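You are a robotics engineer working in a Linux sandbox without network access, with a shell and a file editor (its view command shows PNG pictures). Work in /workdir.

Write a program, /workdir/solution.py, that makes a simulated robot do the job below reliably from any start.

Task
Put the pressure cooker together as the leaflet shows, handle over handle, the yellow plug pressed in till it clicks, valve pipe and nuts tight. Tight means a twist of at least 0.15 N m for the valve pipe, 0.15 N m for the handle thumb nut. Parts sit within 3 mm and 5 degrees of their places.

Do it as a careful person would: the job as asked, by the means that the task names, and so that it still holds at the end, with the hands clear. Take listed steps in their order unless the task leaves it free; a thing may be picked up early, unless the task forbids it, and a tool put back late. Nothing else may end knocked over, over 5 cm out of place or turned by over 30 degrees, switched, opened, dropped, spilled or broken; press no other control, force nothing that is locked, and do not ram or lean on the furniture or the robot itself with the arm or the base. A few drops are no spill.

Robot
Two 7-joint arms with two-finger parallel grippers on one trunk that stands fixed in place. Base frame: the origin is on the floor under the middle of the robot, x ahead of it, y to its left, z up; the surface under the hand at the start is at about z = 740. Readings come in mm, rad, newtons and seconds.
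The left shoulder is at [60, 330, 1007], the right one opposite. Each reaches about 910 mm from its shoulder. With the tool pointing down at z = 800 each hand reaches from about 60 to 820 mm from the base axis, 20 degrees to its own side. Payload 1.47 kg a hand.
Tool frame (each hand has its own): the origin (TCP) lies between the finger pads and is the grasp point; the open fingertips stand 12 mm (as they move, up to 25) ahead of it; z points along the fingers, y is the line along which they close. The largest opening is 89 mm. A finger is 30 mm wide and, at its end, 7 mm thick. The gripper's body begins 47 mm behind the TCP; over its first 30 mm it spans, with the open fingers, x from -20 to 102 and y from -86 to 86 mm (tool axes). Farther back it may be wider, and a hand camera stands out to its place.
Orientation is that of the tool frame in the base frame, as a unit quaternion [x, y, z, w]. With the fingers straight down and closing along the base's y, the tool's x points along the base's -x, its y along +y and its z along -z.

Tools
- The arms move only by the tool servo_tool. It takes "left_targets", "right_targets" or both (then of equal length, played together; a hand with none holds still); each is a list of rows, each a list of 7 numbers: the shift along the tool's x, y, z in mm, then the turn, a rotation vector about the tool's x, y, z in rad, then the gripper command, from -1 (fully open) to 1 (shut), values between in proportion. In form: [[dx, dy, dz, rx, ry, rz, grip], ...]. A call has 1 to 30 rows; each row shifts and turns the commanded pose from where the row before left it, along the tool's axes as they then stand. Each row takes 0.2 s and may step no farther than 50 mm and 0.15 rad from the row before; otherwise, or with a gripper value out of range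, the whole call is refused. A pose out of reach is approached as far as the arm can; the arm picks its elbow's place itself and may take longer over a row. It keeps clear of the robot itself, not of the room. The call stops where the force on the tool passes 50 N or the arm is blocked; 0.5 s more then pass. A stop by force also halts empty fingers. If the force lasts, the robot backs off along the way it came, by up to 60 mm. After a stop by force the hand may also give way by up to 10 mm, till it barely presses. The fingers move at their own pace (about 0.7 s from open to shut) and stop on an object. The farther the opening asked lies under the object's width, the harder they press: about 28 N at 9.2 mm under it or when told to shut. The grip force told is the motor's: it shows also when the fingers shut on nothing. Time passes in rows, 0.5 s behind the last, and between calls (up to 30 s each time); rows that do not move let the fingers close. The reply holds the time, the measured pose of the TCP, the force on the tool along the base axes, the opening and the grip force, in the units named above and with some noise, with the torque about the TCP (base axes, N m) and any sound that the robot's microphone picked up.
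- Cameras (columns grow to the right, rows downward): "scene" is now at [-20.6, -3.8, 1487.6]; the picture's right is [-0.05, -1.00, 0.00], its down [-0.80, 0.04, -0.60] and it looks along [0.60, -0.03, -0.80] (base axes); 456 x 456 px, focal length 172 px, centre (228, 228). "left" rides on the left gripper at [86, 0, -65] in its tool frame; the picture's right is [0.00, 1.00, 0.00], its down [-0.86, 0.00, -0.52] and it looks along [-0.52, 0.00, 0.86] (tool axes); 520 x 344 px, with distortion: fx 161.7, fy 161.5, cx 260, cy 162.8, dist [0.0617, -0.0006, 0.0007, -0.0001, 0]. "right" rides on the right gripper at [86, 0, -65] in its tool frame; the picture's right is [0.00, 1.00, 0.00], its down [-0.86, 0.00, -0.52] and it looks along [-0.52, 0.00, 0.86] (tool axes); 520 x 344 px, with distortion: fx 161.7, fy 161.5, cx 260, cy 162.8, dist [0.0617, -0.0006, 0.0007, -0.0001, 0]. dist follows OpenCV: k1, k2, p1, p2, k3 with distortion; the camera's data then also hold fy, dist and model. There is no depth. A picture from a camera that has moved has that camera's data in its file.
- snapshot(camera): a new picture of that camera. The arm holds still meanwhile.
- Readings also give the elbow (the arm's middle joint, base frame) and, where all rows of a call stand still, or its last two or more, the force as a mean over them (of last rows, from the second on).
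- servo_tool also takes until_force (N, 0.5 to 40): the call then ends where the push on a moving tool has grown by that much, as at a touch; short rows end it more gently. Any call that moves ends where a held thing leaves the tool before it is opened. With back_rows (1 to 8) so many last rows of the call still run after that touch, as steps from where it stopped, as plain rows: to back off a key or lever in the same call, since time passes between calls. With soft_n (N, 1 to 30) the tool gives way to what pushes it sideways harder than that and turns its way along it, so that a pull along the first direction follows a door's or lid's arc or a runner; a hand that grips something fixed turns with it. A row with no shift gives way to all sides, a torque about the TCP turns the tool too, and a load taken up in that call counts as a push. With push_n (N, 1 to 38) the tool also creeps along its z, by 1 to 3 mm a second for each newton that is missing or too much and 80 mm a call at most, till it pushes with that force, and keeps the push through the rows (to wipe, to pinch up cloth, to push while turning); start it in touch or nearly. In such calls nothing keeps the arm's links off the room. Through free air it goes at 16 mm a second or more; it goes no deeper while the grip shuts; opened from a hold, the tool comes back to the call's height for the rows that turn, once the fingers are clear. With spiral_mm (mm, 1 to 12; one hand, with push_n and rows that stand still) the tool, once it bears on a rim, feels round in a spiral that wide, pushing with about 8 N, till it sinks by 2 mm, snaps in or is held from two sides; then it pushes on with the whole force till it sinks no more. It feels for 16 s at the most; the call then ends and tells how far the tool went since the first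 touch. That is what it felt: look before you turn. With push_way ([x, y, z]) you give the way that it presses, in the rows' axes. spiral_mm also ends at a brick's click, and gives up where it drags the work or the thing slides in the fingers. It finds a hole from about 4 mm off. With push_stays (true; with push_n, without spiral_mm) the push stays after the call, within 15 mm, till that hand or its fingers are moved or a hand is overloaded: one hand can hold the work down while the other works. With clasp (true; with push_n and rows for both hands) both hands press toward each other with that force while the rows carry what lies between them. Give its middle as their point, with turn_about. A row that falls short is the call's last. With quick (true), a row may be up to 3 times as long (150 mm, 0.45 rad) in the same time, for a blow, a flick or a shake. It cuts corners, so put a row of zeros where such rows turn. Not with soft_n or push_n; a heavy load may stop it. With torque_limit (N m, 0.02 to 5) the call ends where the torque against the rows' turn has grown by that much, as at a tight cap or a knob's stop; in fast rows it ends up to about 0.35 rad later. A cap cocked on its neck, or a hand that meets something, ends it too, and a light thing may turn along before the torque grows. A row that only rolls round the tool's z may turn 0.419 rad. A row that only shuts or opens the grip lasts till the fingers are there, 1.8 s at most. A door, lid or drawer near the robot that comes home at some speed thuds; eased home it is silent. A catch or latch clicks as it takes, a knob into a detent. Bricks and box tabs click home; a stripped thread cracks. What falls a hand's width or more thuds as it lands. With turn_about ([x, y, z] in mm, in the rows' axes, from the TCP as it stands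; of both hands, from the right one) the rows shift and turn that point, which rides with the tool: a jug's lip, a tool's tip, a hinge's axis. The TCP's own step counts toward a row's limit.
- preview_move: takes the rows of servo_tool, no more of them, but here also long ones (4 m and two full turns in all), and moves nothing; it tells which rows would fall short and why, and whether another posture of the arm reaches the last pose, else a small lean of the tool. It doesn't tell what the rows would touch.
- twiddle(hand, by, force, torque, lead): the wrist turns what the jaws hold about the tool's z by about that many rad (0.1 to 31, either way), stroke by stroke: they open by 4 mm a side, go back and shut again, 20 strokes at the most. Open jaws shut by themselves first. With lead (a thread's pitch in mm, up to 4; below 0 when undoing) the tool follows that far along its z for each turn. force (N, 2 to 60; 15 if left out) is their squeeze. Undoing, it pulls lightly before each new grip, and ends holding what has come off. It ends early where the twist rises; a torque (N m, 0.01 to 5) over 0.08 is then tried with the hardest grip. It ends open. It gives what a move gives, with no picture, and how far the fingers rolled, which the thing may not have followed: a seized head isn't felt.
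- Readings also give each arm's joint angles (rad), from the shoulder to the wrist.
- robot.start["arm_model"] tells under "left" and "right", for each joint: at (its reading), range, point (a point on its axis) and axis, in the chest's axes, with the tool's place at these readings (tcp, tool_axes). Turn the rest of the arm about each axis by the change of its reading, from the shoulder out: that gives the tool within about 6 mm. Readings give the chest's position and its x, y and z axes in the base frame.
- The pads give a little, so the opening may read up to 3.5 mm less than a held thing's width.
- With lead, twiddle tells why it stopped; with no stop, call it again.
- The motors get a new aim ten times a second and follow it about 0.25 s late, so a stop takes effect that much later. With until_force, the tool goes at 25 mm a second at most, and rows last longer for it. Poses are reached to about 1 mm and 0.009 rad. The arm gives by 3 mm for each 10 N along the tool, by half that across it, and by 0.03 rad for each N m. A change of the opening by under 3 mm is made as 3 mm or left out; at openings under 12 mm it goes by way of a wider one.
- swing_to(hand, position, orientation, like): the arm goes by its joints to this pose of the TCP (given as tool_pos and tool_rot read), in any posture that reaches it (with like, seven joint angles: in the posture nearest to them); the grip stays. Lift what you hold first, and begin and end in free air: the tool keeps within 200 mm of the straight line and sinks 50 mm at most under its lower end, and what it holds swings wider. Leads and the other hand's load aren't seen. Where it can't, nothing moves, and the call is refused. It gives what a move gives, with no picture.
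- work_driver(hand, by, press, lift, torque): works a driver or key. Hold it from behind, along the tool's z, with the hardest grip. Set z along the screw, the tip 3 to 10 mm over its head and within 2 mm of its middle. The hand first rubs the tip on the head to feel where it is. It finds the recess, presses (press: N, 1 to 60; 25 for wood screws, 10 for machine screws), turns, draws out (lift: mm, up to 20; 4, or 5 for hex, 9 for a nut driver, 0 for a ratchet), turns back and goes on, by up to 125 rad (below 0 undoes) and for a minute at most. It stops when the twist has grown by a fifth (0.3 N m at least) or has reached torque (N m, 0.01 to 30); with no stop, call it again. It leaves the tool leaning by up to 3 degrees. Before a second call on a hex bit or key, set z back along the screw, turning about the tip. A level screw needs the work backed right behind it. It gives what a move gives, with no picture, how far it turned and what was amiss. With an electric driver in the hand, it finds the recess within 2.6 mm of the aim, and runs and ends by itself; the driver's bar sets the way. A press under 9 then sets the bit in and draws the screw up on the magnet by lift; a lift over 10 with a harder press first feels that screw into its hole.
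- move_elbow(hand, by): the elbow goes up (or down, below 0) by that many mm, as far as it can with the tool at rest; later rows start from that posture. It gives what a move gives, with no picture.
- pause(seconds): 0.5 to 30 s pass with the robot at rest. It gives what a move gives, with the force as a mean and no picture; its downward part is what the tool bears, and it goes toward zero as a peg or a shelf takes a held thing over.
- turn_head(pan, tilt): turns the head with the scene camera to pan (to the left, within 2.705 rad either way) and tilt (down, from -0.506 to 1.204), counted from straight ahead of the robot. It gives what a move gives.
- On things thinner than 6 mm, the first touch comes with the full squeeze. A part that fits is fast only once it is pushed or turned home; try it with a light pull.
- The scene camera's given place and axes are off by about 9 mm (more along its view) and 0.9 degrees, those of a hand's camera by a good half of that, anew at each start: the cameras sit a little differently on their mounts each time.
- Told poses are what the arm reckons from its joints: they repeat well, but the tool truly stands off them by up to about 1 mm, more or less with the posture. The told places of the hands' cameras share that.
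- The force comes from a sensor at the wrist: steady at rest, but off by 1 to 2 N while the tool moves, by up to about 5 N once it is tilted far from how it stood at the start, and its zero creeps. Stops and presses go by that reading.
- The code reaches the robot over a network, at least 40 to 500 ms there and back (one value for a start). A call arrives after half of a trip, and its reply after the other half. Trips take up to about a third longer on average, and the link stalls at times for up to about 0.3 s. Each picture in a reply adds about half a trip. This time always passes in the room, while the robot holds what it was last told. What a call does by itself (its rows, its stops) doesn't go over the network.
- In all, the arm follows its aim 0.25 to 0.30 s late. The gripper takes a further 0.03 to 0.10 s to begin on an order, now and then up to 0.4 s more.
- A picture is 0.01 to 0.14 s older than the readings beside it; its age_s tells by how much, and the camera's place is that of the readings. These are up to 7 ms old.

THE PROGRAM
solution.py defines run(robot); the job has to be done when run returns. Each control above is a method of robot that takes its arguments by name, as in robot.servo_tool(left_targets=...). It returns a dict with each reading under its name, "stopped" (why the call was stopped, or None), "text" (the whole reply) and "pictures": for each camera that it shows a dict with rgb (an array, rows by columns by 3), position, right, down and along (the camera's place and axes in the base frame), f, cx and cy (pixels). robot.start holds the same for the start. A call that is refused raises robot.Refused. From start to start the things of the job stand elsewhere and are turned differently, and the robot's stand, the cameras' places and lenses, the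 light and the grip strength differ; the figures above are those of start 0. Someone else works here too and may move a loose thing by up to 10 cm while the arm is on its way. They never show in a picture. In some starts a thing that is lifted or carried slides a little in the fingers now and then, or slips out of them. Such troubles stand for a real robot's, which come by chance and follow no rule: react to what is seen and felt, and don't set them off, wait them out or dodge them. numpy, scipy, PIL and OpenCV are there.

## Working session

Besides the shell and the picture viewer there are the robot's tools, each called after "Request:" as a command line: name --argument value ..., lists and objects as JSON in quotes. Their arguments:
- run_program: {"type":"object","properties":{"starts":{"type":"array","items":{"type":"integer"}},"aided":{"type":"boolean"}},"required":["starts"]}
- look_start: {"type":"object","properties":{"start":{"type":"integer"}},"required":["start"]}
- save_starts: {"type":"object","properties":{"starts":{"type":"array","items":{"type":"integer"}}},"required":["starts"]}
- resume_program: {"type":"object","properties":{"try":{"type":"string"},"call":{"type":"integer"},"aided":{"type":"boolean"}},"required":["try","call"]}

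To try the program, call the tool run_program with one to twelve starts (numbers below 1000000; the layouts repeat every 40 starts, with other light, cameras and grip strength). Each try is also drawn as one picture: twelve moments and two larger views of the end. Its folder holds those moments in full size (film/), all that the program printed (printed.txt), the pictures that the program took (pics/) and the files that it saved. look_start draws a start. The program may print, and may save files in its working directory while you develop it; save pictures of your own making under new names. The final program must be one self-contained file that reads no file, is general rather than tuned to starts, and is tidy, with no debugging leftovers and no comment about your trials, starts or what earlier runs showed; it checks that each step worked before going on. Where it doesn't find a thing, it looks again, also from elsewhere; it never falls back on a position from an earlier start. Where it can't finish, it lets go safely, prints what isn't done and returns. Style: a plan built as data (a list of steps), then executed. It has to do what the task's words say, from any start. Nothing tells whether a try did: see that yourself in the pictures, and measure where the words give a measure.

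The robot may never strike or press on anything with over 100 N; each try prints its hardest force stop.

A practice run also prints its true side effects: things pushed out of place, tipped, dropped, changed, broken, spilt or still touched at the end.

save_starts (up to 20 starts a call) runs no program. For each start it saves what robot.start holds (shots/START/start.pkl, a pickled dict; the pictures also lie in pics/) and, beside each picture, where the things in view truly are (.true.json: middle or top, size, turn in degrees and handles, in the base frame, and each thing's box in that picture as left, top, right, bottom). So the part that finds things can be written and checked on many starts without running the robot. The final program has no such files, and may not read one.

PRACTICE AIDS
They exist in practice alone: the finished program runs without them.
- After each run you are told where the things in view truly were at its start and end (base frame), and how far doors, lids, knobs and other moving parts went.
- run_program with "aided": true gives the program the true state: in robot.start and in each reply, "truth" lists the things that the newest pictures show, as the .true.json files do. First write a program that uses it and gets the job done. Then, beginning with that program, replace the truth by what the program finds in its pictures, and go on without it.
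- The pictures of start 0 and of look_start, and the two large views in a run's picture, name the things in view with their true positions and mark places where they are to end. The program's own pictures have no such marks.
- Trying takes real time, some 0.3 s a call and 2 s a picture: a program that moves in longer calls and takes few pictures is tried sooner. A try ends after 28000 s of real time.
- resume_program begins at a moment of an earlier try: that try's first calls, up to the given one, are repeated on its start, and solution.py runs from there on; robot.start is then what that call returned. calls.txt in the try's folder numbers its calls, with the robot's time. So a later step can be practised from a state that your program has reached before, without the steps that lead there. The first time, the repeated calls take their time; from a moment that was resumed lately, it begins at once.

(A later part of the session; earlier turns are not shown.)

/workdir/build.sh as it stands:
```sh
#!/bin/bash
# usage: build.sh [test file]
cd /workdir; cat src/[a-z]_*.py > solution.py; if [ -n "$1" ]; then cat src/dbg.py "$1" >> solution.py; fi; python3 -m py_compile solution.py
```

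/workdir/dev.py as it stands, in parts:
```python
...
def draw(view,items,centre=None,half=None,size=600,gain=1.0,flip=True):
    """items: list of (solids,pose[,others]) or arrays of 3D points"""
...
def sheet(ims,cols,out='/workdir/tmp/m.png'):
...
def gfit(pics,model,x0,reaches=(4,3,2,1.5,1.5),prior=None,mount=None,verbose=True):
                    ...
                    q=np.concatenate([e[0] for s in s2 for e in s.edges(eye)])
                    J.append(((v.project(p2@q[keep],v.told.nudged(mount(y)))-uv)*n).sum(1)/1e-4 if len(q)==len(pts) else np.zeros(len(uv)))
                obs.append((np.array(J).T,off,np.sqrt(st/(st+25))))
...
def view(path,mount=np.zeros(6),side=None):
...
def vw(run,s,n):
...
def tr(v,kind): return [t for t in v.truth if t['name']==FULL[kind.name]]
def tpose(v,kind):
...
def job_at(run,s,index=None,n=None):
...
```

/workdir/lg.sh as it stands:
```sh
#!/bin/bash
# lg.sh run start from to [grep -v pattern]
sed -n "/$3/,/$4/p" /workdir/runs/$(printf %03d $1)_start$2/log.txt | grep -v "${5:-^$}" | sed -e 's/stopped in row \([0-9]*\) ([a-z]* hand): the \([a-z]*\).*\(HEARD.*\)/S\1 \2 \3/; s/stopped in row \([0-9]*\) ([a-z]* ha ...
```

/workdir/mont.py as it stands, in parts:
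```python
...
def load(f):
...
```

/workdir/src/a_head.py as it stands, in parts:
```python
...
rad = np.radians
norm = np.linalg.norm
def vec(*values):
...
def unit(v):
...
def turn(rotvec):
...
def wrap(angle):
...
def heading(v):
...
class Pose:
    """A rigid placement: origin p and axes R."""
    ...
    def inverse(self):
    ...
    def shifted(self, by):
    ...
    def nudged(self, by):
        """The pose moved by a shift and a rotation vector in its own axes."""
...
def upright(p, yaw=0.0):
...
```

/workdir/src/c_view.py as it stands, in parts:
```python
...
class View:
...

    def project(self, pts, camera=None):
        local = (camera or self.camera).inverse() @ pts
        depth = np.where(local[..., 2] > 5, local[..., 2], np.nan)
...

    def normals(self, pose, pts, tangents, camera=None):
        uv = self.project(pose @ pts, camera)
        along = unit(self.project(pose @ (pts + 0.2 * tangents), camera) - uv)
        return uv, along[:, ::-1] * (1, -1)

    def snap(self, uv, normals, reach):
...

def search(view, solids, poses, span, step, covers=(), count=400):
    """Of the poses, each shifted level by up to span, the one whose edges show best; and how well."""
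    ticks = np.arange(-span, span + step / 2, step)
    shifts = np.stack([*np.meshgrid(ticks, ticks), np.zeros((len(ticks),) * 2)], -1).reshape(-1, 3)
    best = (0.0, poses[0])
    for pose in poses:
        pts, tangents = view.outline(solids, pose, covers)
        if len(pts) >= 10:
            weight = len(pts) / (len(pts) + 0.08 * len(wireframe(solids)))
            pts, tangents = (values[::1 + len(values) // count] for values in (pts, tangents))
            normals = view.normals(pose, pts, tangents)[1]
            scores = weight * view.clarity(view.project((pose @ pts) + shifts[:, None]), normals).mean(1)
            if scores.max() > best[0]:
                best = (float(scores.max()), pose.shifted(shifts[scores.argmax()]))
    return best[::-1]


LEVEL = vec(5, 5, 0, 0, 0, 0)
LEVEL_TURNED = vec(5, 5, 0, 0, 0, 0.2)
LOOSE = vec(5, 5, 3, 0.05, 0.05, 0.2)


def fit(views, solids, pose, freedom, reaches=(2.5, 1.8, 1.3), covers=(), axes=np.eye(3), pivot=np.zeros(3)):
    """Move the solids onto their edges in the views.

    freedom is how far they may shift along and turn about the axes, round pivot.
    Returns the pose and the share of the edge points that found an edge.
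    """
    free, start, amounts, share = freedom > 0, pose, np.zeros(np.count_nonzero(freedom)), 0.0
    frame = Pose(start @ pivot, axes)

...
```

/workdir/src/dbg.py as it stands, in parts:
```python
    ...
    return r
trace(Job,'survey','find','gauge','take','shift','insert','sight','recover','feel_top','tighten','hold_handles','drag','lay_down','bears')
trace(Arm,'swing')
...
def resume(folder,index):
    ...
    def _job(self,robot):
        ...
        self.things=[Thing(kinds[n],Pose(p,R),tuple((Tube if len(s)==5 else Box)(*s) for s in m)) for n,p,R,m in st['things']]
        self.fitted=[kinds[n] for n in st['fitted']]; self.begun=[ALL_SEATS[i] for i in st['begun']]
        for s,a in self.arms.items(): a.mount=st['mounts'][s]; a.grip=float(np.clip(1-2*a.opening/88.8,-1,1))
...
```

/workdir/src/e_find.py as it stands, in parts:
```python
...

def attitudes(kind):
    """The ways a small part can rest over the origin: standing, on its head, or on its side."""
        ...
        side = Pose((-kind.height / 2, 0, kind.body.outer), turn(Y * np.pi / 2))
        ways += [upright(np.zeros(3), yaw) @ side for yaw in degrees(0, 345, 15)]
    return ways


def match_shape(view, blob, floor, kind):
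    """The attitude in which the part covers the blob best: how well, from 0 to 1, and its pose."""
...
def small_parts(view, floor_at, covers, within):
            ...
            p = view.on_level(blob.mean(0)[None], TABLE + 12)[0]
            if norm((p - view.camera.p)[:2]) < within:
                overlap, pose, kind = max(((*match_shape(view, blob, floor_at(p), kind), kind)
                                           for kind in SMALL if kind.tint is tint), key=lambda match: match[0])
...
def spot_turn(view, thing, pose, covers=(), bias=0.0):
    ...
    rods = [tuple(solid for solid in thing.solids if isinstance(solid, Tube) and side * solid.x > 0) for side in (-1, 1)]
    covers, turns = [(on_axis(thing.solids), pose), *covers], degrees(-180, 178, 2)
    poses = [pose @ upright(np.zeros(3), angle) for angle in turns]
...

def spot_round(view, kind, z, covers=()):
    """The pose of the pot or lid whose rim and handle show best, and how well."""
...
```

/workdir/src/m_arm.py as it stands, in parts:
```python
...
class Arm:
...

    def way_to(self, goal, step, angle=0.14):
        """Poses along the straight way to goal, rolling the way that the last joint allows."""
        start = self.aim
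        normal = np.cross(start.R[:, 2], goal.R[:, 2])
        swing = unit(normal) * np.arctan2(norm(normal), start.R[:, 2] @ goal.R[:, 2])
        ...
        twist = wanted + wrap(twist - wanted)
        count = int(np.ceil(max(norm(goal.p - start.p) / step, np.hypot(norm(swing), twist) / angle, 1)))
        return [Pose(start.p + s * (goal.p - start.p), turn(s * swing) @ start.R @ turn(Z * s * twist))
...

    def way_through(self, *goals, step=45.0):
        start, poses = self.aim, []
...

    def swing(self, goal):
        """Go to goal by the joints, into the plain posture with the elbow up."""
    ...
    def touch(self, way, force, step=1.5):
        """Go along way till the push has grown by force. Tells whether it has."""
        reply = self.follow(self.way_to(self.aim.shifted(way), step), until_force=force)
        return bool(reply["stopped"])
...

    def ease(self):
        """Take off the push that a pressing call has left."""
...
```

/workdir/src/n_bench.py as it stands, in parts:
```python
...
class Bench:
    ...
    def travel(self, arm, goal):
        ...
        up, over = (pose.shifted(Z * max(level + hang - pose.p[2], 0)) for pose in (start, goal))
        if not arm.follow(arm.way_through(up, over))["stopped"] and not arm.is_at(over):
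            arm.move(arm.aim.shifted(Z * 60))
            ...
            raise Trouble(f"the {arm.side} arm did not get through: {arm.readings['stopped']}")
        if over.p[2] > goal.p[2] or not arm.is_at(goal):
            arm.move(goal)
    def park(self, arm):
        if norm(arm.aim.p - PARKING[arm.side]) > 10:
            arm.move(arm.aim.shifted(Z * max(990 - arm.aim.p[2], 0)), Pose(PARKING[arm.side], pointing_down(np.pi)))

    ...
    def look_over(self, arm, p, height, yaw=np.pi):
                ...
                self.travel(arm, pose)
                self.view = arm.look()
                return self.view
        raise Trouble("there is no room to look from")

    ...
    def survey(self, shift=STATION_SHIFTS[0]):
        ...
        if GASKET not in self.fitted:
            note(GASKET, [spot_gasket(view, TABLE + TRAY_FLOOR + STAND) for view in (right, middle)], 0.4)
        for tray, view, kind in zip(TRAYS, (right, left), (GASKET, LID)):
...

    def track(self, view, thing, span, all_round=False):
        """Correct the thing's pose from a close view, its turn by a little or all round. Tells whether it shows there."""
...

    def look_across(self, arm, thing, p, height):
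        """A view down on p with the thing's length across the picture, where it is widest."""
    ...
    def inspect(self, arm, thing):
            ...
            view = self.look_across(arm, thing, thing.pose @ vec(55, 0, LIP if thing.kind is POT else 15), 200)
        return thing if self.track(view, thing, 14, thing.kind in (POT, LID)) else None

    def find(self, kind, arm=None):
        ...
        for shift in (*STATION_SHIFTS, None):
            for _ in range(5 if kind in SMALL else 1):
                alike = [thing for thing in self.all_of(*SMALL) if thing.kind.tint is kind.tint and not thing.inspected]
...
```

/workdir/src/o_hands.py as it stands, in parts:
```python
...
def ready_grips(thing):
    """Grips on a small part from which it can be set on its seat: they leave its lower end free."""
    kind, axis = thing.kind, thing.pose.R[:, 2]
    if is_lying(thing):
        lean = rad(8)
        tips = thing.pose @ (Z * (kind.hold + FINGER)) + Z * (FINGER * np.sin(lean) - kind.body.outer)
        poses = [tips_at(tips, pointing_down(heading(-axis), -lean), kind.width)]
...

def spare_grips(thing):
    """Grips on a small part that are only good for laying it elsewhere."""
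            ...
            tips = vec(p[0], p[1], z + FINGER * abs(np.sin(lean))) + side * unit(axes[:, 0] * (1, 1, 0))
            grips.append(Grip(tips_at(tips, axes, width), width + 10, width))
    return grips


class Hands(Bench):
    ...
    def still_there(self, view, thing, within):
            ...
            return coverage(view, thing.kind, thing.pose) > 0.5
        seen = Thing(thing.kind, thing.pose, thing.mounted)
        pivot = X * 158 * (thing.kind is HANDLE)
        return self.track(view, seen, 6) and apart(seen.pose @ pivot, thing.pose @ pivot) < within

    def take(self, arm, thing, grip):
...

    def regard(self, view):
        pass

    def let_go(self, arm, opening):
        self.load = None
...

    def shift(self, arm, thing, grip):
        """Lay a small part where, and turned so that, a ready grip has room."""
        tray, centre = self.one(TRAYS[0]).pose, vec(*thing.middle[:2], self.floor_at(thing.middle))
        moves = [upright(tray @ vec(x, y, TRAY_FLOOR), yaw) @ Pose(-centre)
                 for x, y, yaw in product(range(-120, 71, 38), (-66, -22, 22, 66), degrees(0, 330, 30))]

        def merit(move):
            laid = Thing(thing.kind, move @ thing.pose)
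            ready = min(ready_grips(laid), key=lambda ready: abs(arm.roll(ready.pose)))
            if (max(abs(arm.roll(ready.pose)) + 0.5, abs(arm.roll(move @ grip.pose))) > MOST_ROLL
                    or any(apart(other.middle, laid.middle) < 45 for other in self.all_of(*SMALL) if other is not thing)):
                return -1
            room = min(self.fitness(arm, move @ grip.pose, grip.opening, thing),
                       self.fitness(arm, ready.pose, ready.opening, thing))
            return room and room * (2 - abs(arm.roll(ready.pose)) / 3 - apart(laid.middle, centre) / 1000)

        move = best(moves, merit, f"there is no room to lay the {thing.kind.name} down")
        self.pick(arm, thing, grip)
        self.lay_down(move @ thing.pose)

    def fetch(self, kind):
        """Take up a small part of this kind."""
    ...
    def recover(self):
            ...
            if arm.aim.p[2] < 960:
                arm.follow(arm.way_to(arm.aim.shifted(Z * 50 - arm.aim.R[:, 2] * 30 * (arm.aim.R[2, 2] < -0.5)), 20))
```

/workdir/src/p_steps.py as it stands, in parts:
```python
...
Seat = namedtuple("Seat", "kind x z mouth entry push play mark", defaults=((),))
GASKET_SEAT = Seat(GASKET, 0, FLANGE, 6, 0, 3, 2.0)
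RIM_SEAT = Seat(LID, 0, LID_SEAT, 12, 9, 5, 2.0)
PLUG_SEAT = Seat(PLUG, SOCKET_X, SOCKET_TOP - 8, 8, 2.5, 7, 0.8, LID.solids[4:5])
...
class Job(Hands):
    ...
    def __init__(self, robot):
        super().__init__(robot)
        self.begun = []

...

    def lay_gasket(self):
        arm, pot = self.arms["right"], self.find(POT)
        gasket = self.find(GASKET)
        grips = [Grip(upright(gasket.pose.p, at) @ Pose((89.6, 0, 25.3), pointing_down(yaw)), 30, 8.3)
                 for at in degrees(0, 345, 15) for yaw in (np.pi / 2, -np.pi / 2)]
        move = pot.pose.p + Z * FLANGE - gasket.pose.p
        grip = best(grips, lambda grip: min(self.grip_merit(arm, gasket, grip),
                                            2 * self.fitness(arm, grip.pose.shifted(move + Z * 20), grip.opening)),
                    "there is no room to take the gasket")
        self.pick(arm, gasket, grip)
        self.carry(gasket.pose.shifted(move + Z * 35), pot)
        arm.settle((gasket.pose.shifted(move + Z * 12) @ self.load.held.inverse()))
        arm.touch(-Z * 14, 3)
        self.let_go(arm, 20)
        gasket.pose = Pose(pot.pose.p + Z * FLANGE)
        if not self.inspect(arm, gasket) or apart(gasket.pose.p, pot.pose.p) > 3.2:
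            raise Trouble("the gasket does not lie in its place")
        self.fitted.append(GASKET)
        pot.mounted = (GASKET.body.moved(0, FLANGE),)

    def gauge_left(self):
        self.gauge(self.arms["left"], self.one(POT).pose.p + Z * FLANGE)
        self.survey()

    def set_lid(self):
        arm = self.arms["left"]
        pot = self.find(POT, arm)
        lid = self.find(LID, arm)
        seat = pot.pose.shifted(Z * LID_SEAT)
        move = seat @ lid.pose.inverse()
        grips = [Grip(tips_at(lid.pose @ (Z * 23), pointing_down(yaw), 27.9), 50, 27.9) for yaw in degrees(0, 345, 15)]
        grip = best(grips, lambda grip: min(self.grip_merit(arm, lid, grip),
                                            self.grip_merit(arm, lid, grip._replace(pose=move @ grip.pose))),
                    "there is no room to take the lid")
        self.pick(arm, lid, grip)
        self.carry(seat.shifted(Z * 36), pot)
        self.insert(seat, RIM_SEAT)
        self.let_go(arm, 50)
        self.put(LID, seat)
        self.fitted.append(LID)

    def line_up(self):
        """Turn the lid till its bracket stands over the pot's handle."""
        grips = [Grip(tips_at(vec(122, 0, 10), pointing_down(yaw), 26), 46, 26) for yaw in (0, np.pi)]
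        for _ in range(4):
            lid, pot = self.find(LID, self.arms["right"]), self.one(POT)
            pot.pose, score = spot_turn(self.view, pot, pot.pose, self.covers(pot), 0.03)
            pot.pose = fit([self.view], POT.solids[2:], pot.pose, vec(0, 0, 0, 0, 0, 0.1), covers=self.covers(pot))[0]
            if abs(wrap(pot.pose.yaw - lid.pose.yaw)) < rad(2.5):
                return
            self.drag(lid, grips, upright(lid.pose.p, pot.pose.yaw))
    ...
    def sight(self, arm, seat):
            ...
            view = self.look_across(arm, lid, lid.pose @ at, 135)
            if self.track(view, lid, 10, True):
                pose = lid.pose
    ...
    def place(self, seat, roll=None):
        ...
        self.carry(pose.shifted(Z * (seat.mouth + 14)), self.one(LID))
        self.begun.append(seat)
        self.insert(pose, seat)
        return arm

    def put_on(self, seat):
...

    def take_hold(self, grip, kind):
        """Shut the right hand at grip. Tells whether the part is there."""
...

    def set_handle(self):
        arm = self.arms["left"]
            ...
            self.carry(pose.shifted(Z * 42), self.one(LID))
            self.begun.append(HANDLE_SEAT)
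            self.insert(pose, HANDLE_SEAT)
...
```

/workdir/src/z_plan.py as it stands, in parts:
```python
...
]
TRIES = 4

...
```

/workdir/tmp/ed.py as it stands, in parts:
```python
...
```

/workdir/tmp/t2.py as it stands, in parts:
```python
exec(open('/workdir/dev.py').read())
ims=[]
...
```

```bash
cd /workdir && cp -r src tmp/src_ctx4 && cat > tmp/e1.py <<'EOF'
exec(open('/workdir/tmp/ed.py').read())
# --- posture
sub(A,'''    def way_to(self, goal, step, angle=0.14):''','''    def is_plain(self):
        """Whether the elbow is up and the wrist is bent the usual way."""
        joints = self.read("joint angles")
        return max(abs(self.sense * joints[0] - self.bearing(self.tool.p)), abs(joints[4])) < 1.5 and joints[5] > 0

    def way_to(self, goal, step, angle=0.14):''')
between(A,'    def way_through(','    def swing(','''    def approach(self, *goals, step=45.0):
        """Go through free air by way of the goals, as far as the arm reaches."""
        poses = [self.aim]
        for goal in goals:
            poses += self.way_between(poses[-1], goal, step)
        stopped = self.follow(poses[1:])["stopped"]
        if stopped:
            raise Trouble(f"the {self.side} arm did not get through: {stopped}")

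    def move(self, *goals, step=45.0):
        self.approach(*goals, step=step)
        if not self.is_at(goals[-1]):
            raise Trouble(f"the {self.side} arm fell short")

''')
sub(A,'''    def way_to(self, goal, step, angle=0.14):
        """Poses along the straight way to goal, rolling the way that the last joint allows."""
        start = self.aim
''','''    def way_between(self, start, goal, step):
        """Poses along the straight way to goal, rolling the way that the last joint allows."""
''')
sub(A,"np.hypot(norm(swing), twist) / angle, 1)","np.hypot(norm(swing), twist) / 0.14, 1)")
sub(A,"self.way_to(self.aim.shifted(way), step)","self.way_between(self.aim, self.aim.shifted(way), step)")
between(N,"        if not arm.follow(arm.way_through(up, over))","        if over.p[2] > goal.p[2] or",'''        arm.approach(*((up, over) if arm.is_plain() else (up,)))
        if not arm.is_at(over):
            arm.approach(arm.aim.shifted(Z * 60))
            arm.swing(over.shifted(Z * 60))
''')
sub(N,'''            arm.move(arm.aim.shifted(Z * max(990 - arm.aim.p[2], 0)), Pose(PARKING[arm.side], pointing_down(np.pi)))''',
'''            arm.approach(arm.aim.shifted(Z * max(990 - arm.aim.p[2], 0)), Pose(PARKING[arm.side], pointing_down(np.pi)))''')
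sub(H,'''                arm.follow(arm.way_to(arm.aim.shifted(Z * 50 - arm.aim.R[:, 2] * 30 * (arm.aim.R[2, 2] < -0.5)), 20))''',
'''                arm.approach(arm.aim.shifted(Z * 50 - arm.aim.R[:, 2] * 30 * (arm.aim.R[2, 2] < -0.5)), step=20)''')
# --- attitudes
sub(E,'''        ways += [upright(np.zeros(3), yaw) @ side for yaw in degrees(0, 345, 15)]
''','''        sides = [side] + [resting(kind, turn(Y * rad(116)))] * (kind is PIPE)
        ways += [upright(np.zeros(3), yaw) @ side for side in sides for yaw in degrees(0, 345, 15)]
''')
between(E,'def attitudes(','def match_shape','''def resting(kind, axes):
    """The pose with these axes in which a small part rests over the origin."""
    pts = wireframe(kind.solids) @ axes.T
    low, high = pts.min(0), pts.max(0)
    return Pose(-vec(*(low + high)[:2] / 2, low[2]), axes)


@lru_cache
def attitudes(kind):
    """The ways a small part can rest: standing, on its head, on its side or, the pipe, tipped onto its stem."""
    if kind.height < kind.body.outer:
        return [Pose()]
    sides = [turn(Z * yaw) @ turn(Y * rad(tilt)) for tilt in ((90, 116) if kind is PIPE else (90,)) for yaw in degrees(0, 345, 15)]
    return [resting(kind, axes) for axes in (np.eye(3), turn(X * np.pi), *sides)]


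''')
sub(H,'''    kind, axis = thing.kind, thing.pose.R[:, 2]
    if is_lying(thing):''','''    kind, axis = thing.kind, thing.pose.R[:, 2]
    if axis[2] < -0.2:
        return []
    if is_lying(thing):''')
sub(H,'''def spare_grips(thing):''','''def laying_axes(thing, grip):
    """The tool's axes for laying the part down from this grip: as it was or, if it was head down, on its side."""
    x, _, z = grip.pose.R.T @ thing.pose.R[:, 2]
    return grip.pose.R if thing.pose.R[2, 2] > -0.2 else pointing_down(0, np.arctan(z / (x or 1e-9)))


def spare_grips(thing):''')
sub(H,'''            grips.append(Grip(tips_at(tips, axes, width), width + 10, width))
    return grips
''','''            grips.append(Grip(tips_at(tips, axes, width), width + 10, width))
    return [grip for grip in grips if -0.45 < laying_axes(thing, grip)[2, 0] < 0.93]
''')
between(H,'    def shift(','    def fetch(','''    def shift(self, arm, thing, grip):
        """Lay a small part where, and turned so that, a ready grip has room."""
        tray, held = self.one(TRAYS[0]).pose, grip.pose.inverse() @ thing.pose
        rest = resting(thing.kind, laying_axes(thing, grip) @ held.R)
        poses = [upright(tray @ vec(x, y, TRAY_FLOOR), yaw) @ rest
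                 for x, y, yaw in product(range(-120, 71, 38), (-66, -22, 22, 66), degrees(0, 330, 30))]

        def merit(pose):
            laid, tool = Thing(thing.kind, pose), pose @ held.inverse()
            ready = min(ready_grips(laid), key=lambda ready: abs(arm.roll(ready.pose)))
            if (max(abs(arm.roll(ready.pose)) + 0.5, abs(arm.roll(tool))) > MOST_ROLL
                    or any(apart(other.middle, laid.middle) < 45 for other in self.all_of(*SMALL) if other is not thing)):
                return -1
            room = min(self.fitness(arm, tool, grip.opening, thing), self.fitness(arm, ready.pose, ready.opening, thing))
            return room * (2 - abs(arm.roll(ready.pose)) / 3 - apart(laid.middle, thing.middle) / 1000)

        pose = best(poses, merit, f"there is no room to lay the {thing.kind.name} down")
        self.pick(arm, thing, grip)
        self.lay_down(pose)

''')
sub(H,'''        view = arm.look()
        self.regard(view)
''','''        view = arm.look()
''')
between(H,'    def regard(','    def let_go','')
# --- gasket
sub(N,'''[spot_gasket(view, TABLE + TRAY_FLOOR + STAND) for view in (right, middle)], 0.4)''',
'''[spot_gasket(view, TABLE + z) for view in (right, middle) for z in (TRAY_FLOOR + STAND, FLANGE)], 0.4)''')
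between(P,'    def lay_gasket(','    def gauge_left','''    def lay_gasket(self):
        """Lay the gasket round the pot's lip, and nudge it where it has come to lie on top of that."""
        arm = self.arms["right"]
        for _ in range(4):
            pot, gasket = self.find(POT), self.find(GASKET)
            off = gasket.pose.p - pot.pose.p
            if off[2] < FLANGE / 2:
                self.bring_gasket(arm, gasket, pot)
            elif norm(off[:2]) > 3:
                self.nudge_gasket(arm, pot.pose.p, off * (1, 1, 0))
                gasket.pose = Pose(pot.pose.p + Z * FLANGE)
            else:
                self.fitted.append(GASKET)
                pot.mounted = (GASKET.body.moved(0, FLANGE),)
                return
        raise Trouble("the gasket does not lie in its place")

    def bring_gasket(self, arm, gasket, pot):
        seat = Pose(pot.pose.p + Z * FLANGE)
        grips = [Grip(upright(gasket.pose.p, at) @ Pose((89.6, 0, 25.3), pointing_down(yaw)), 30, 8.3)
                 for at in degrees(0, 345, 15) for yaw in (np.pi / 2, -np.pi / 2)]
        move = seat.p - gasket.pose.p
        grip = best(grips, lambda grip: min(self.grip_merit(arm, gasket, grip),
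                                            2 * self.fitness(arm, grip.pose.shifted(move + Z * 20), grip.opening)),
                    "there is no room to take the gasket")
        self.pick(arm, gasket, grip)
        self.carry(seat.shifted(Z * 35), pot)
        arm.settle(seat.shifted(Z * 12) @ self.load.held.inverse())
        arm.touch(-Z * 14, 3)
        self.let_go(arm, 20)
        self.put(GASKET, seat)

    def nudge_gasket(self, arm, centre, off):
        """Push the gasket, which lies off the pot's centre by so much, back with the shut fingers."""
        axes = min((pointing_down(heading(off) + side * np.pi / 2) for side in (-1, 1)),
                   key=lambda axes: abs(arm.roll(Pose(centre, axes))))
        end = tips_at(centre + unit(off) * (GASKET.body.outer + 7) + Z * (FLANGE + 2), axes, 0)
        arm.set_opening(0)
        self.travel(arm, end.shifted(off + 15 * unit(off)))
        arm.touch(end.p - arm.aim.p, 3)
        arm.move(arm.aim.shifted(5 * unit(off)))
        self.let_go(arm, 20)

''')
sub(P,'GASKET_SEAT = Seat(GASKET, 0, FLANGE, 6, 0, 3, 2.0)\n','')
# --- screwing
between(P,'    def take_hold(','    def set_handle','''    def screw_grip(self, seat, p, yaw=None):
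        """The right hand's pose on a threaded part at p; where no yaw is given, rolled back for a full stroke."""
        yaw = self.arms["right"].bearing(p) + np.pi + STROKE / 2 if yaw is None else yaw
        return tips_at(vec(*p[:2], TABLE + LID_SEAT + seat.z + seat.kind.body.low + 3), pointing_down(yaw), seat.kind.width)

    def take_hold(self, seat, grip):
        arm = self.arms["right"]
        arm.settle(grip, 0.7)
        arm.set_opening(0)
        if abs(arm.opening - seat.kind.width) > 2.5:
            self.begun.remove(seat)
            raise Trouble(f"the {seat.kind.name} is not on its thread")

    def stroke(self, seat, push):
        """Turn the part in the fingers as far as the wrist goes, and let go. Tells whether the twist rose on the way."""
        arm = self.arms["right"]
        risen = arm.spin(STROKE / 2 - arm.roll(arm.aim), 0.2, torque_limit=0.08, push_n=push)["stopped"]
        arm.ease()
        arm.set_opening(seat.kind.width + 9)
        return bool(risen)

    def run_down(self, seat, push):
        """Look where the part is and give it up to three strokes. Tells whether the twist has risen."""
        arm, risen = self.arms["right"], False
        grip = self.screw_grip(seat, self.sight(arm, seat).p)
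        arm.set_opening(seat.kind.width + 9)
        self.travel(arm, grip.shifted(Z * 35))
        for _ in range(3):
            if not risen:
                arm.spin(-STROKE / 2 - arm.roll(arm.aim), 0.4)
                self.take_hold(seat, grip)
                risen = self.stroke(seat, push)
        arm.move(arm.aim.shifted(Z * 35))
        return risen

    def tighten(self, seat, hold):
        """Turn the part in small steps while the left hand holds the cooker. Tells whether the wrist feels it tight."""
        arm, tight = self.arms["right"], False
        pose = self.sight(arm, seat)
        grip = self.screw_grip(seat, pose.p, pose.yaw + 0.25)
        self.travel(arm, grip.shifted(Z * 35))
        self.hold_handles(*hold)
        for _ in range(3):
            if not tight:
                arm.move(grip)
                rest = arm.twist()
                self.take_hold(seat, grip)
                tight = any(arm.creep(0.08) - rest > TIGHT for _ in range(6))
                arm.set_opening(seat.kind.width + 9)
        self.leave_handles()
        arm.move(arm.aim.shifted(Z * 35))
        return tight

    def screw_on(self, seat, push, hold):
        """Set the part on its thread, turn it down and tighten it."""
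        kind = seat.kind
        if seat not in self.begun:
            arm = self.place(seat, -STROKE / 2)
            if arm.side == "right" and arm.tool.R[2, 2] < -0.99:
                self.stroke(seat, push)
            self.let_go(arm, kind.width + 9)
        else:
            self.line_up(rad(6))
        if not any(self.run_down(seat, push) and self.tighten(seat, hold) for _ in range(8)):
            raise Trouble(f"the {kind.name} did not get tight")
        arm = self.arms["right"]
        proud = self.feel_top(self.sight(arm, seat), kind)
        self.let_go(arm, 40)
        if abs(proud) > 2.5:
            raise Trouble(f"the {kind.name} is not down on its seat")
        self.mount(seat)

''')
sub(A,'''    def ease(self):''','''    def creep(self, angle):
        """Roll by one small step. Returns the torque on the tool about the vertical."""
        self.spin(angle, angle)
        return self.read("wrist_torque")[2]

    def ease(self):''')
sub(P,'''        self.begun.append(seat)
        self.insert(pose, seat)
        return arm''','''        self.insert(pose, seat)
        self.begun.append(seat)
        return arm''')
sub(P,'''    def line_up(self):
        """Turn the lid till its bracket stands over the pot's handle."""''','''    def line_up(self, within=rad(2.5)):
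        """Turn the lid till its bracket stands over the pot's handle."""''')
sub(P,"< rad(2.5):\n                return","< within:\n                return")
sub(P,'''        self.find(LID, self.arms["right"])
        self.park(self.arms["right"])''','''        self.line_up(rad(6))
        self.park(self.arms["right"])''')
sub(ZP,"TRIES = 4","TRIES = 6")
s=open('/workdir/src/dbg.py').read().replace("'tighten','hold_handles'","'tighten','run_down','hold_handles','nudge_gasket','line_up'"); open('/workdir/src/dbg.py','w').write(s)
EOF
python3 tmp/e1.py && ./build.sh tmp/x0.py && grep -n "way_to\|way_through" src/*.py; cat > tmp/g2.py <<'EOF'
import sys; sys.path.insert(0,'/workdir')
from dev import *
# pot yaw estimate with the handle mounted; upright vs on-head margins
for run in (33,):
  for d in sorted(glob.glob(f'/workdir/runs/{run:03d}_start*')):
    s=int(d.split('start')[1])
    for f in sorted(glob.glob(d+'/v*.pkl'))[40:]:
        n=int(f[-7:-4]); v=vw(run,s,n)
        if 'inspect' not in v.p['where'] or 'handle' not in v.p['fitted'] or apart(v.camera.p,[t for t in v.things if t.kind is LID][0].pose.p)>120: continue
        j=job_at(run,s,n=n); lid,pot=j.one(LID),j.one(POT)
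        ok=j.track(v,lid,14,True)
        P,score=spot_turn(v,pot,pot.pose,j.covers(pot),0.03)
        P2=fit([v],POT.solids[2:],P,vec(0,0,0,0,0,.1),covers=j.covers(pot))[0]
        print(s,n,ok,f'lid {np.degrees(lid.pose.yaw):.1f} pot {np.degrees(pot.pose.yaw):.1f} -> {np.degrees(P.yaw):.1f} ({score:.2f}) -> {np.degrees(P2.yaw):.1f}',[t['yaw'] for k in (LID,POT) for t in tr(v,k)])
EOF
python3 tmp/g2.py
```

```text
13 75 True lid 118.9 pot 120.6 -> 118.6 (0.34) -> 118.6 [119.0, 120.0]
22 101 True lid 118.7 pot 118.9 -> 118.9 (0.24) -> 118.8 [119.0, 119.0]
3 70 True lid 123.4 pot 120.6 -> 116.6 (0.17) -> 117.2 [120.0, 118.0]
3 76 True lid 123.5 pot 120.6 -> 122.6 (0.20) -> 123.3 [124.0, 123.0]
30 70 True lid 119.3 pot 123.9 -> 119.9 (0.27) -> 120.0 [119.0, 120.0]
```

```bash
cd /workdir && cat > tmp/e2.py <<'EOF'
exec(open('/workdir/tmp/ed.py').read())
sub(P,'''        self.insert(pose, seat)
        self.begun.append(seat)
        return arm''','''        self.begun.add(seat)
        self.insert(pose, seat)
        return arm''')
sub(P,"self.begun.append(HANDLE_SEAT)","self.begun.add(HANDLE_SEAT)")
sub(P,"self.begun = []","self.begun = set()")
s=open('/workdir/src/dbg.py').read().replace("self.begun=[ALL_SEATS[i] for i in st['begun']]","self.begun={ALL_SEATS[i] for i in st['begun']}"); open('/workdir/src/dbg.py','w').write(s)
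EOF
python3 tmp/e2.py; cat > tmp/g3.py <<'EOF'
import sys; sys.path.insert(0,'/workdir')
from dev import *
v=vw(33,3,70); j=job_at(33,3,n=70); lid=j.one(LID); P0=lid.pose
j.track(v,lid,14,True); print(pp(P0),pp(lid.pose),pp(tpose(v,LID)))
v2=vw(33,3,69); print(pp(tpose(v2,HANDLE)))
sheet([draw(v,[],centre=lid.pose@vec(70,0,20),half=150,size=640,gain=1.3),draw(v,[(lid.solids,lid.pose)],centre=lid.pose@vec(70,0,20),half=150,size=640,gain=1.3)],2)
EOF
python3 tmp/g3.py
```

```text
[536.7, -26.1, 853.3] y115.4 t0 [550.3, -12.2, 853.3] y123.4 t0 [552.8, -11.4, 852.5] y120.0 t0
[550.6, -11.2, 870.0] y119.0 t0
```

View /workdir/tmp/m.png

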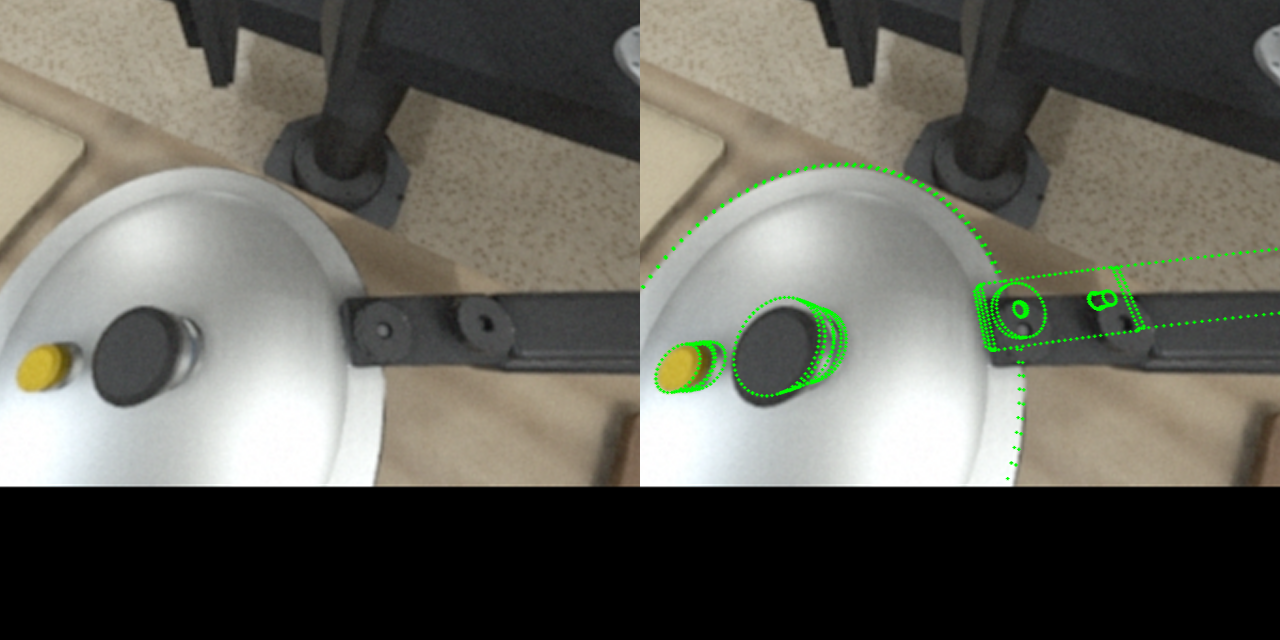

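```bash
cd /workdir && cat > tmp/e3.py <<'EOF'
exec(open('/workdir/tmp/ed.py').read())
between(N,'    def track(','    def look_across','''    def track(self, view, thing, all_round=False):
        """Correct the thing's pose from a close view; with all_round, that of a pot or lid which may have been moved.

        Returns how far it stands from where it was thought to be; endlessly far if it does not show.
        """
        covers, pivot = self.covers(thing) * (LID not in self.fitted), X * 158 * (thing.kind is HANDLE)
        if thing.kind is GASKET:
            pose, misfit = fit_ring(view, thing.pose)
            shows = misfit < 0.6
        elif all_round:
            pose = thing.pose
            for span, step in ((108, 3), (4, 1)):
                pose = search(view, on_axis(thing.solids), [pose], span, step, covers, 250)[0]
            pose, score = spot_turn(view, thing, pose, covers, 0.06)
            pose, share = fit([view], thing.solids, pose, LEVEL_TURNED, covers=covers)
            shows = share > 0.35 and score > 0.08
        else:
            turned = [thing.pose @ upright(pivot, yaw) @ Pose(-pivot) for yaw in degrees(-8, 8, 2)]
            pose = search(view, thing.solids, turned, 7.5, 1.25, covers, 250)[0]
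            pose, share = fit([view], thing.solids, pose, LEVEL_TURNED, covers=covers, pivot=pivot)
            shows = share > 0.35
        if not shows:
            return np.inf
        moved, thing.pose = apart(pose @ pivot, thing.pose @ pivot), pose
        if thing.kind is LID and LID in self.fitted:
            self.one(POT).pose = Pose(pose.p - Z * LID_SEAT, self.one(POT).pose.R)
        return moved

''')
sub(N,"        return thing if self.track(view, thing, 14, thing.kind in (POT, LID)) else None","        return thing if self.track(view, thing, thing.kind in (POT, LID)) < 25 else None")
sub(N,"for _ in range(5 if kind in SMALL else 1):","for _ in range(5 if kind in SMALL else 2):")
sub(H,'''        seen = Thing(thing.kind, thing.pose, thing.mounted)
        pivot = X * 158 * (thing.kind is HANDLE)
        return self.track(view, seen, 6) and apart(seen.pose @ pivot, thing.pose @ pivot) < within
''','''        return self.track(view, Thing(thing.kind, thing.pose, thing.mounted)) < within
''')
sub(P,"            if self.track(view, lid, 10, True):","            if self.track(view, lid, True) < 15:")
sub(C,"np.arange(-span, span + step / 2, step)","np.arange(-span, span + step / 2, step)")
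EOF
python3 tmp/e3.py; cat > tmp/g4.py <<'EOF'
import sys; sys.path.insert(0,'/workdir')
from dev import *
import time
from multiprocessing import Pool
def one(a):
    run,s,n=a; v=vw(run,s,n); w=v.p['where']
    if not ('look_across' in w): return
    j=job_at(run,s,n=n); out=[]
    c=[t for t in j.all_of(POT,LID) if apart(t.pose@(X*55),v.camera.p)<110 and (t.kind is LID or LID not in j.fitted)]
    if not c: return
    th=c[0]; T=tpose(v,th.kind)
    if T is None: return
    rng=np.random.default_rng(n); d=rng.uniform(-60,60,3)*(1,1,0)*(n%2)
    th.pose=th.pose.shifted(d); t0=time.time(); m=j.track(v,th,True)
    return (s,n,th.kind.name,m,apart(th.pose.p,T.p),np.degrees(wrap(th.pose.yaw-T.yaw)),time.time()-t0)
A=[(33,int(d.split('start')[1]),int(f[-7:-4])) for d in sorted(glob.glob('/workdir/runs/033_start*')) for f in sorted(glob.glob(d+'/v*.pkl'))]
R=[r for r in Pool(8).map(one,A) if r]
print(len(R),'time',np.mean([r[-1] for r in R]))
for r in R:
    if r[4]>2.6 or abs(r[5])>1.6: print(r[:3],np.round(r[3:],1))
EOF
nproc; OMP_NUM_THREADS=1 python3 tmp/g4.py
```

```text
2
147 time 4.151184661047799
(13, 74, 'lid') [1.9 0.8 5.3 7.8]
(22, 9, 'pot') [  53.2    0.8 -148.7    3.6]
```

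```bash
cd /workdir && cat > tmp/g3.py <<'EOF'
import sys; sys.path.insert(0,'/workdir')
from dev import *
ims=[]
for s,n,k in ((13,74,LID),(22,9,POT)):
    v=vw(33,s,n); j=job_at(33,s,n=n); lid=j.one(k); P0=lid.pose
    j.track(v,lid,True); print(v.p['where'],pp(P0),pp(lid.pose),pp(tpose(v,k)),tpose(v,HANDLE) and pp(tpose(v,HANDLE)))
    ims.append(draw(v,[(lid.solids,lid.pose)],centre=(260,172),half=260,size=640,gain=1.3))
sheet(ims,2)
EOF
python3 tmp/g3.py; grep -A4 "look #74" runs/033_start13/log.txt | cut -c1-150;  ./lg.sh 33 22 "===== stand" "===== lay" | cut -c1-150 | head -40
```

```text
['screw_on', 'sight', 'look_across', 'look_over'] [540.7, -22.1, 853.3] y119.3 t0 [538.9, -22.8, 853.3] y123.3 t0 [538.0, -22.7, 852.5] y118.0 t0 [537.2, -22.5, 870.0] y118.0 t0
['find', 'inspect', 'look_across', 'look_over'] [586.0, 23.0, 740.0] y-22.0 t0 [583.3, 22.1, 740.0] y-170.7 t0 [582.6, 22.4, 740.0] y-22.0 t0 [507.0, 490.6, 744.0] y-94.0 t0
 994.9   look #74 right [416.4, 63.3, 965.3] y29.3 t180 w 29.9 | handle[463,117,879]y118t0 nut[474,97,890]y-81t0 nut[494,61,890]y152t0
 994.9   spot_turn 119 score 0.15
 994.9   fit [539.0, -23.1, 853.3] y119.2 t0 share 0.52
 994.9  < sight [472.7, 95.7, 882.3] y119.2 t0
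 994.9  > tighten [472.7, 95.7, 915.2] y-46.5 t180 nut (218, -3, 0.61)
 33.4 ===== stand the pot within reach
 33.4 > find pot
 36.2 look #9 right [612.7,-60.4,997.4] y68.1 t180 w 88.8 | 
 36.2 spot_turn -170 score 0.18
 36.2 fit [583.3,22.1,740.0] y-170.7 t0 share 0.49
 36.2 < find pot [583.3,22.1,740.0] y-170.7 t0
 36.2 > drag pot [583.3,22.1,740.0] y-170.7 t0 (([185.0,0.0,128.0] y180.0 t180,60,27.50),([185.0,0.0,128.0] y-0.0 t180,60,27.50),([75.3,43.5,127.0] y-
 36.2 > take left pot [583.3,22.1,740.0] y-170.7 t0 ([400.7,-7.7,868.0] y9.3 t180,60,27.50)
 38.0 . left  [ 399.5 450.1 1019.4] F [-0.1 -0.3 -0.2] Tz -0.01 w 60.1 
 41.6 . right  [ 401.6 -449.3 1019. ] F [ 0. 0. -0.4] Tz 0.0 w 88.8 
 45.4 . left  [401.5 -6.1 907. ] F [ 0.3 -0.6 0.1] Tz 0.0 w 60.1 
 47.0 look #10 left [401.0,-7.6,899.5] y9.4 t180 w 60.1 | 
 47.0 fit [586.0,20.2,740.0] y-175.2 t0 share 0.37
 49.0 . left {uf: 5} [401.7 -7.8 870.7] F [ 0.1 -0.1 0.1] Tz 0.0 w 60.1 
 50.9 . left {uf: 4} [399.5 -7.7 867.3] F [ 0. -0.1 0.1] Tz 0.0 w 60.1 
 52.1 . left  [400.8 -8.4 867.6] F [ 0.1 -0.2 -0.1] Tz 0.0 w 0.0 
 52.1 ! take Trouble(the fingers missed the pot)
 52.1 ! drag Trouble(the fingers missed the pot)
 52.1 !!!!! stand the pot within reach Trouble(the fingers missed the pot)
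 52.1 > recover
 53.1 . left  [400.8 -8.4 867.5] F [ 0. -0.3 0. ] Tz -0.01 w 12.0 
 54.5 ===== stand the pot within reach
 54.5 > find pot
 61.9 . right  [541.8 -54.5 997.7] F [ 0. -0.2 -0.1] Tz 0.0 w 88.8 
 61.9 look #11 right [541.8,-54.5,997.7] y99.0 t180 w 88.8 | 
 61.9 spot_turn -23 score 0.41
 61.9 fit [583.1,22.2,740.0] y-22.4 t0 share 0.73
 61.9 < find pot [583.1,22.2,740.0] y-22.4 t0
 61.9 > drag pot [583.1,22.2,740.0] y-22.4 t0 (([185.0,0.0,128.0] y180.0 t180,60,27.50),([185.0,0.0,128.0] y-0.0 t180,60,27.50),([75.3,43.5,127.0] y-6
 61.9 > take left pot [583.1,22.2,740.0] y-22.4 t0 ([514.0,75.0,867.0] y-127.4 t180,50,14.30)
 63.9 . left  [ 400.7 450.8 1017.9] F [ 0. -0.1 0.1] Tz -0.01 w 50.1 
 68.1 . right  [ 400. -449.5 1021. ] F [ 0. -0.2 -0.4] Tz 0.0 w 88.8 
 72.3 . left  [513.4 74.3 906.7] F [-0.2 -0.1 0. ] Tz 0.0 w 50.1 
 73.1 look #12 left [514.0,75.3,899.4] y-127.5 t180 w 50.1 | 
 73.1 fit [582.1,20.3,740.0] y-22.9 t0 share 0.48
 75.1 . left {uf: 5} [514.1 75.3 869.4] F [-0.1 -0.1 0.1] Tz 0.0 w 50.1 
 77.0 . left {uf: 4} [514.2 74.2 867.4] F [ 0.1 -0.1 0.1] Tz 0.0 w 50.1 
 78.2 . left  [513.6 74.9 867.4] F [-0.4 -0.9 -0.1] Tz -0.03 w 14.4 
 78.2 < take [-0.4,-87.0,127.6] y-104.8 t180
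 91.0 . left  [562.7 6.8 867.8] F [-0.1 -0.2 0.1] Tz 0.0 w 50.1 
```

View /workdir/tmp/m.png

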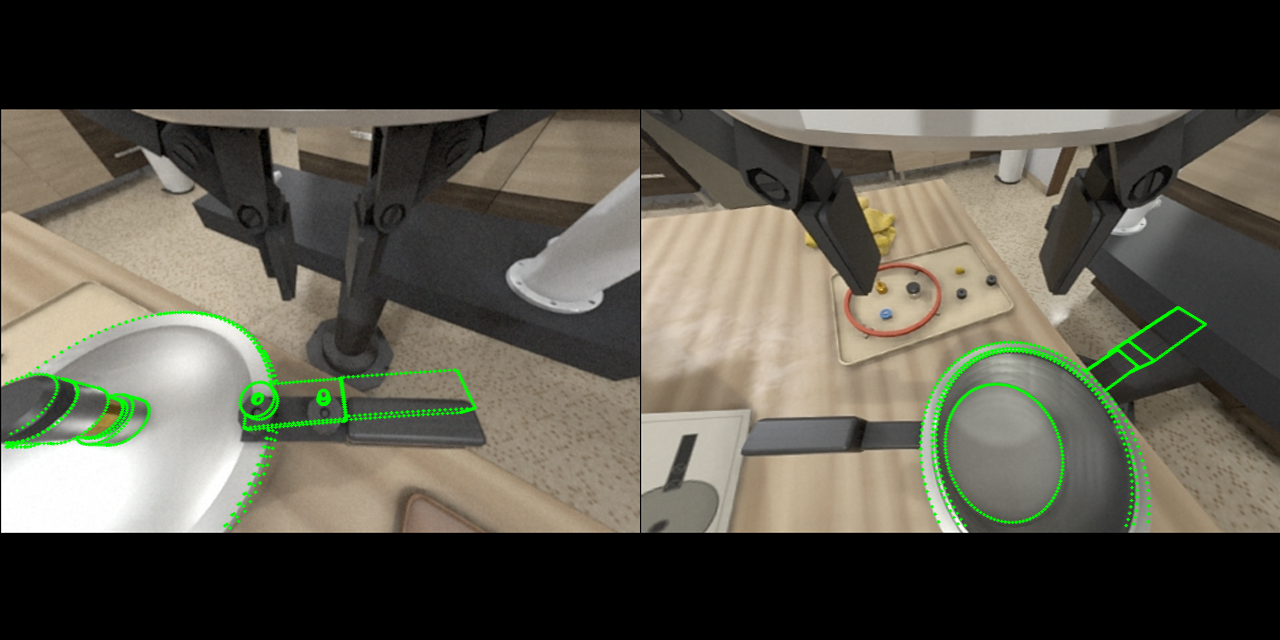

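```bash
cd /workdir && cat > tmp/e4.py <<'EOF'
exec(open('/workdir/tmp/ed.py').read())
between(C,'def search(','LEVEL = ','''def search(view, solids, poses, span, step, covers=(), count=400):
    """Of the poses, each shifted level by up to span, the one whose edges show best; and how well."""
    ticks = np.arange(-span, span + step / 2, step)
    shifts = np.stack([*np.meshgrid(ticks, ticks), np.zeros((len(ticks),) * 2)], -1).reshape(-1, 3)
    best = (0.0, poses[0])
    for pose in poses:
        pts, tangents, weight = view.sparse_outline(solids, pose, covers, count)
        if weight:
            normals = view.normals(pose, pts, tangents)[1]
            scores = weight * view.clarity(view.project((pose @ pts) + shifts[:, None]), normals).mean(1)
            if scores.max() > best[0]:
                best = (float(scores.max()), pose.shifted(shifts[scores.argmax()]))
    return best[::-1]


TURNS = degrees(-180, 179.5, 0.5).reshape(-1, 12)


def score_turns(view, solids, pose, covers):
    """How well the edges of the solids show when pose is turned about its z by each of TURNS."""
    scores = np.zeros(TURNS.shape)
    for row, angles in zip(scores, TURNS):
        pts, tangents, weight = view.sparse_outline(solids, pose @ upright(np.zeros(3), angles.mean()), covers, 300)
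        if weight:
            turns = turn(angles[:, None] * Z).transpose(0, 2, 1)
            row += weight * view.clarity(*view.normals(pose, pts @ turns, tangents @ turns)).mean(1)
    return scores


''')
sub(C,'''    def normals(self, pose, pts, tangents, camera=None):
        uv = self.project(pose @ pts, camera)
        along = unit(self.project(pose @ (pts + 0.2 * tangents), camera) - uv)
        return uv, along[:, ::-1] * (1, -1)
''','''    def sparse_outline(self, solids, pose, covers, count):
        """The outline thinned to count points at most, and a weight that falls to zero as little of it shows."""
        pts, tangents = self.outline(solids, pose, covers)
        weight = (len(pts) >= 10) * len(pts) / (len(pts) + 0.08 * len(wireframe(solids)))
        return pts[::1 + len(pts) // count], tangents[::1 + len(pts) // count], weight

    def normals(self, pose, pts, tangents):
        """Where the points of an outline lie in the picture, and its normals there."""
        uv = self.project(pose @ pts)
        along = unit(self.project(pose @ (pts + 0.2 * tangents)) - uv)
        return uv, along[..., ::-1] * (1, -1)
''')
sub(C,'''    def project(self, pts, camera=None):
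        local = (camera or self.camera).inverse() @ pts''','''    def project(self, pts):
        local = self.camera.inverse() @ pts''')
between(E,"    covers, turns = [(on_axis","def spot_round",'''    covers = [(on_axis(thing.solids), pose), *covers]
    scores = np.mean([score_turns(view, group, pose, covers) for group in (boxes, *rods) if group], 0)
    if thing.kind.tint:
        scores *= [[0.3 + 0.7 * coverage(view, thing.kind, pose @ upright(np.zeros(3), angle))] for angle in TURNS.mean(1)]
    choice = np.argmax(scores + bias * (np.abs(TURNS) < 0.1))
    return pose @ upright(np.zeros(3), TURNS.flat[choice]), float(scores.flat[choice])


''')
s=open('/workdir/dev.py').read().replace("v.project(p2@q[keep],v.told.nudged(mount(y)))","View(p,mount(y)).project(p2@q[keep])"); open('/workdir/dev.py','w').write(s)
EOF
python3 tmp/e4.py; cat > tmp/g4.py <<'EOF'
import sys; sys.path.insert(0,'/workdir')
import dev
from dev import *
import time
from multiprocessing import Pool
LAST={}
_f=dev.fit; _s=dev.spot_turn
def f(*a,**k):
    r=_f(*a,**k); LAST['share']=r[1]; return r
def st(*a,**k):
    r=_s(*a,**k); LAST['score']=r[1]; return r
dev.fit=f; dev.spot_turn=st
def one(a):
    run,s,n=a; v=vw(run,s,n); w=v.p.get('where',[])
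    if not ('look_across' in w): return
    j=job_at(run,s,n=n); out=[]
    c=[t for t in j.all_of(POT,LID) if apart(t.pose@(X*55),v.camera.p)<110 and (t.kind is LID or LID not in j.fitted)]
    if not c: return
    th=c[0]; T=tpose(v,th.kind)
    if T is None: return
    rng=np.random.default_rng(n); d=rng.uniform(-60,60,3)*(1,1,0)*(n%2)
    th.pose=th.pose.shifted(d); t0=time.time(); m=j.track(v,th,True)
    return (s,n,th.kind.name+str(len(j.fitted)),m,apart(th.pose.p,T.p),np.degrees(wrap(th.pose.yaw-T.yaw)),LAST['score'],LAST['share'],time.time()-t0)
A=[(run,int(d.split('start')[1]),int(f[-7:-4])) for run in map(int,sys.argv[1:]) for d in sorted(glob.glob(f'/workdir/runs/{run:03d}_start*')) for f in sorted(glob.glob(d+'/v*.pkl'))]
R=[r for r in Pool(2).map(one,A) if r]
print(len(R),'time',np.mean([r[-1] for r in R]))
for k in sorted({r[2] for r in R}):
    a=np.array([r[4:8] for r in R if r[2]==k]); print(k,len(a),'err',a[:,0].mean().round(1),'yaw',np.abs(a[:,1]).max().round(1),'score',np.percentile(a[:,2],(0,50)),'share',np.percentile(a[:,3],(0,50)))
for r in R:
    if r[4]>2.6 or abs(r[5])>1.6: print(r[:3],np.round(r[3:],2))
EOF
OMP_NUM_THREADS=1 python3 tmp/g4.py 33
```

```text
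147 time 0.5041072725438748
lid1 8 err 0.9 yaw 0.5 score [0.4  0.42] share [0.76 0.83]
lid2 18 err 0.6 yaw 0.5 score [0.3  0.35] share [0.62 0.76]
lid3 14 err 0.8 yaw 0.4 score [0.29 0.4 ] share [0.63 0.74]
lid4 15 err 0.8 yaw 0.6 score [0.37 0.42] share [0.68 0.77]
lid5 18 err 0.5 yaw 0.5 score [0.3  0.41] share [0.62 0.8 ]
lid6 12 err 0.7 yaw 0.8 score [0.23 0.37] share [0.65 0.73]
lid7 10 err 0.6 yaw 0.7 score [0.24 0.32] share [0.54 0.69]
lid8 20 err 0.7 yaw 1.3 score [0.16 0.19] share [0.58 0.64]
lid9 4 err 0.6 yaw 0.3 score [0.36 0.38] share [0.71 0.78]
pot0 20 err 1.0 yaw 0.9 score [0.23 0.39] share [0.6  0.67]
pot1 8 err 0.9 yaw 0.7 score [0.36 0.41] share [0.67 0.71]
```

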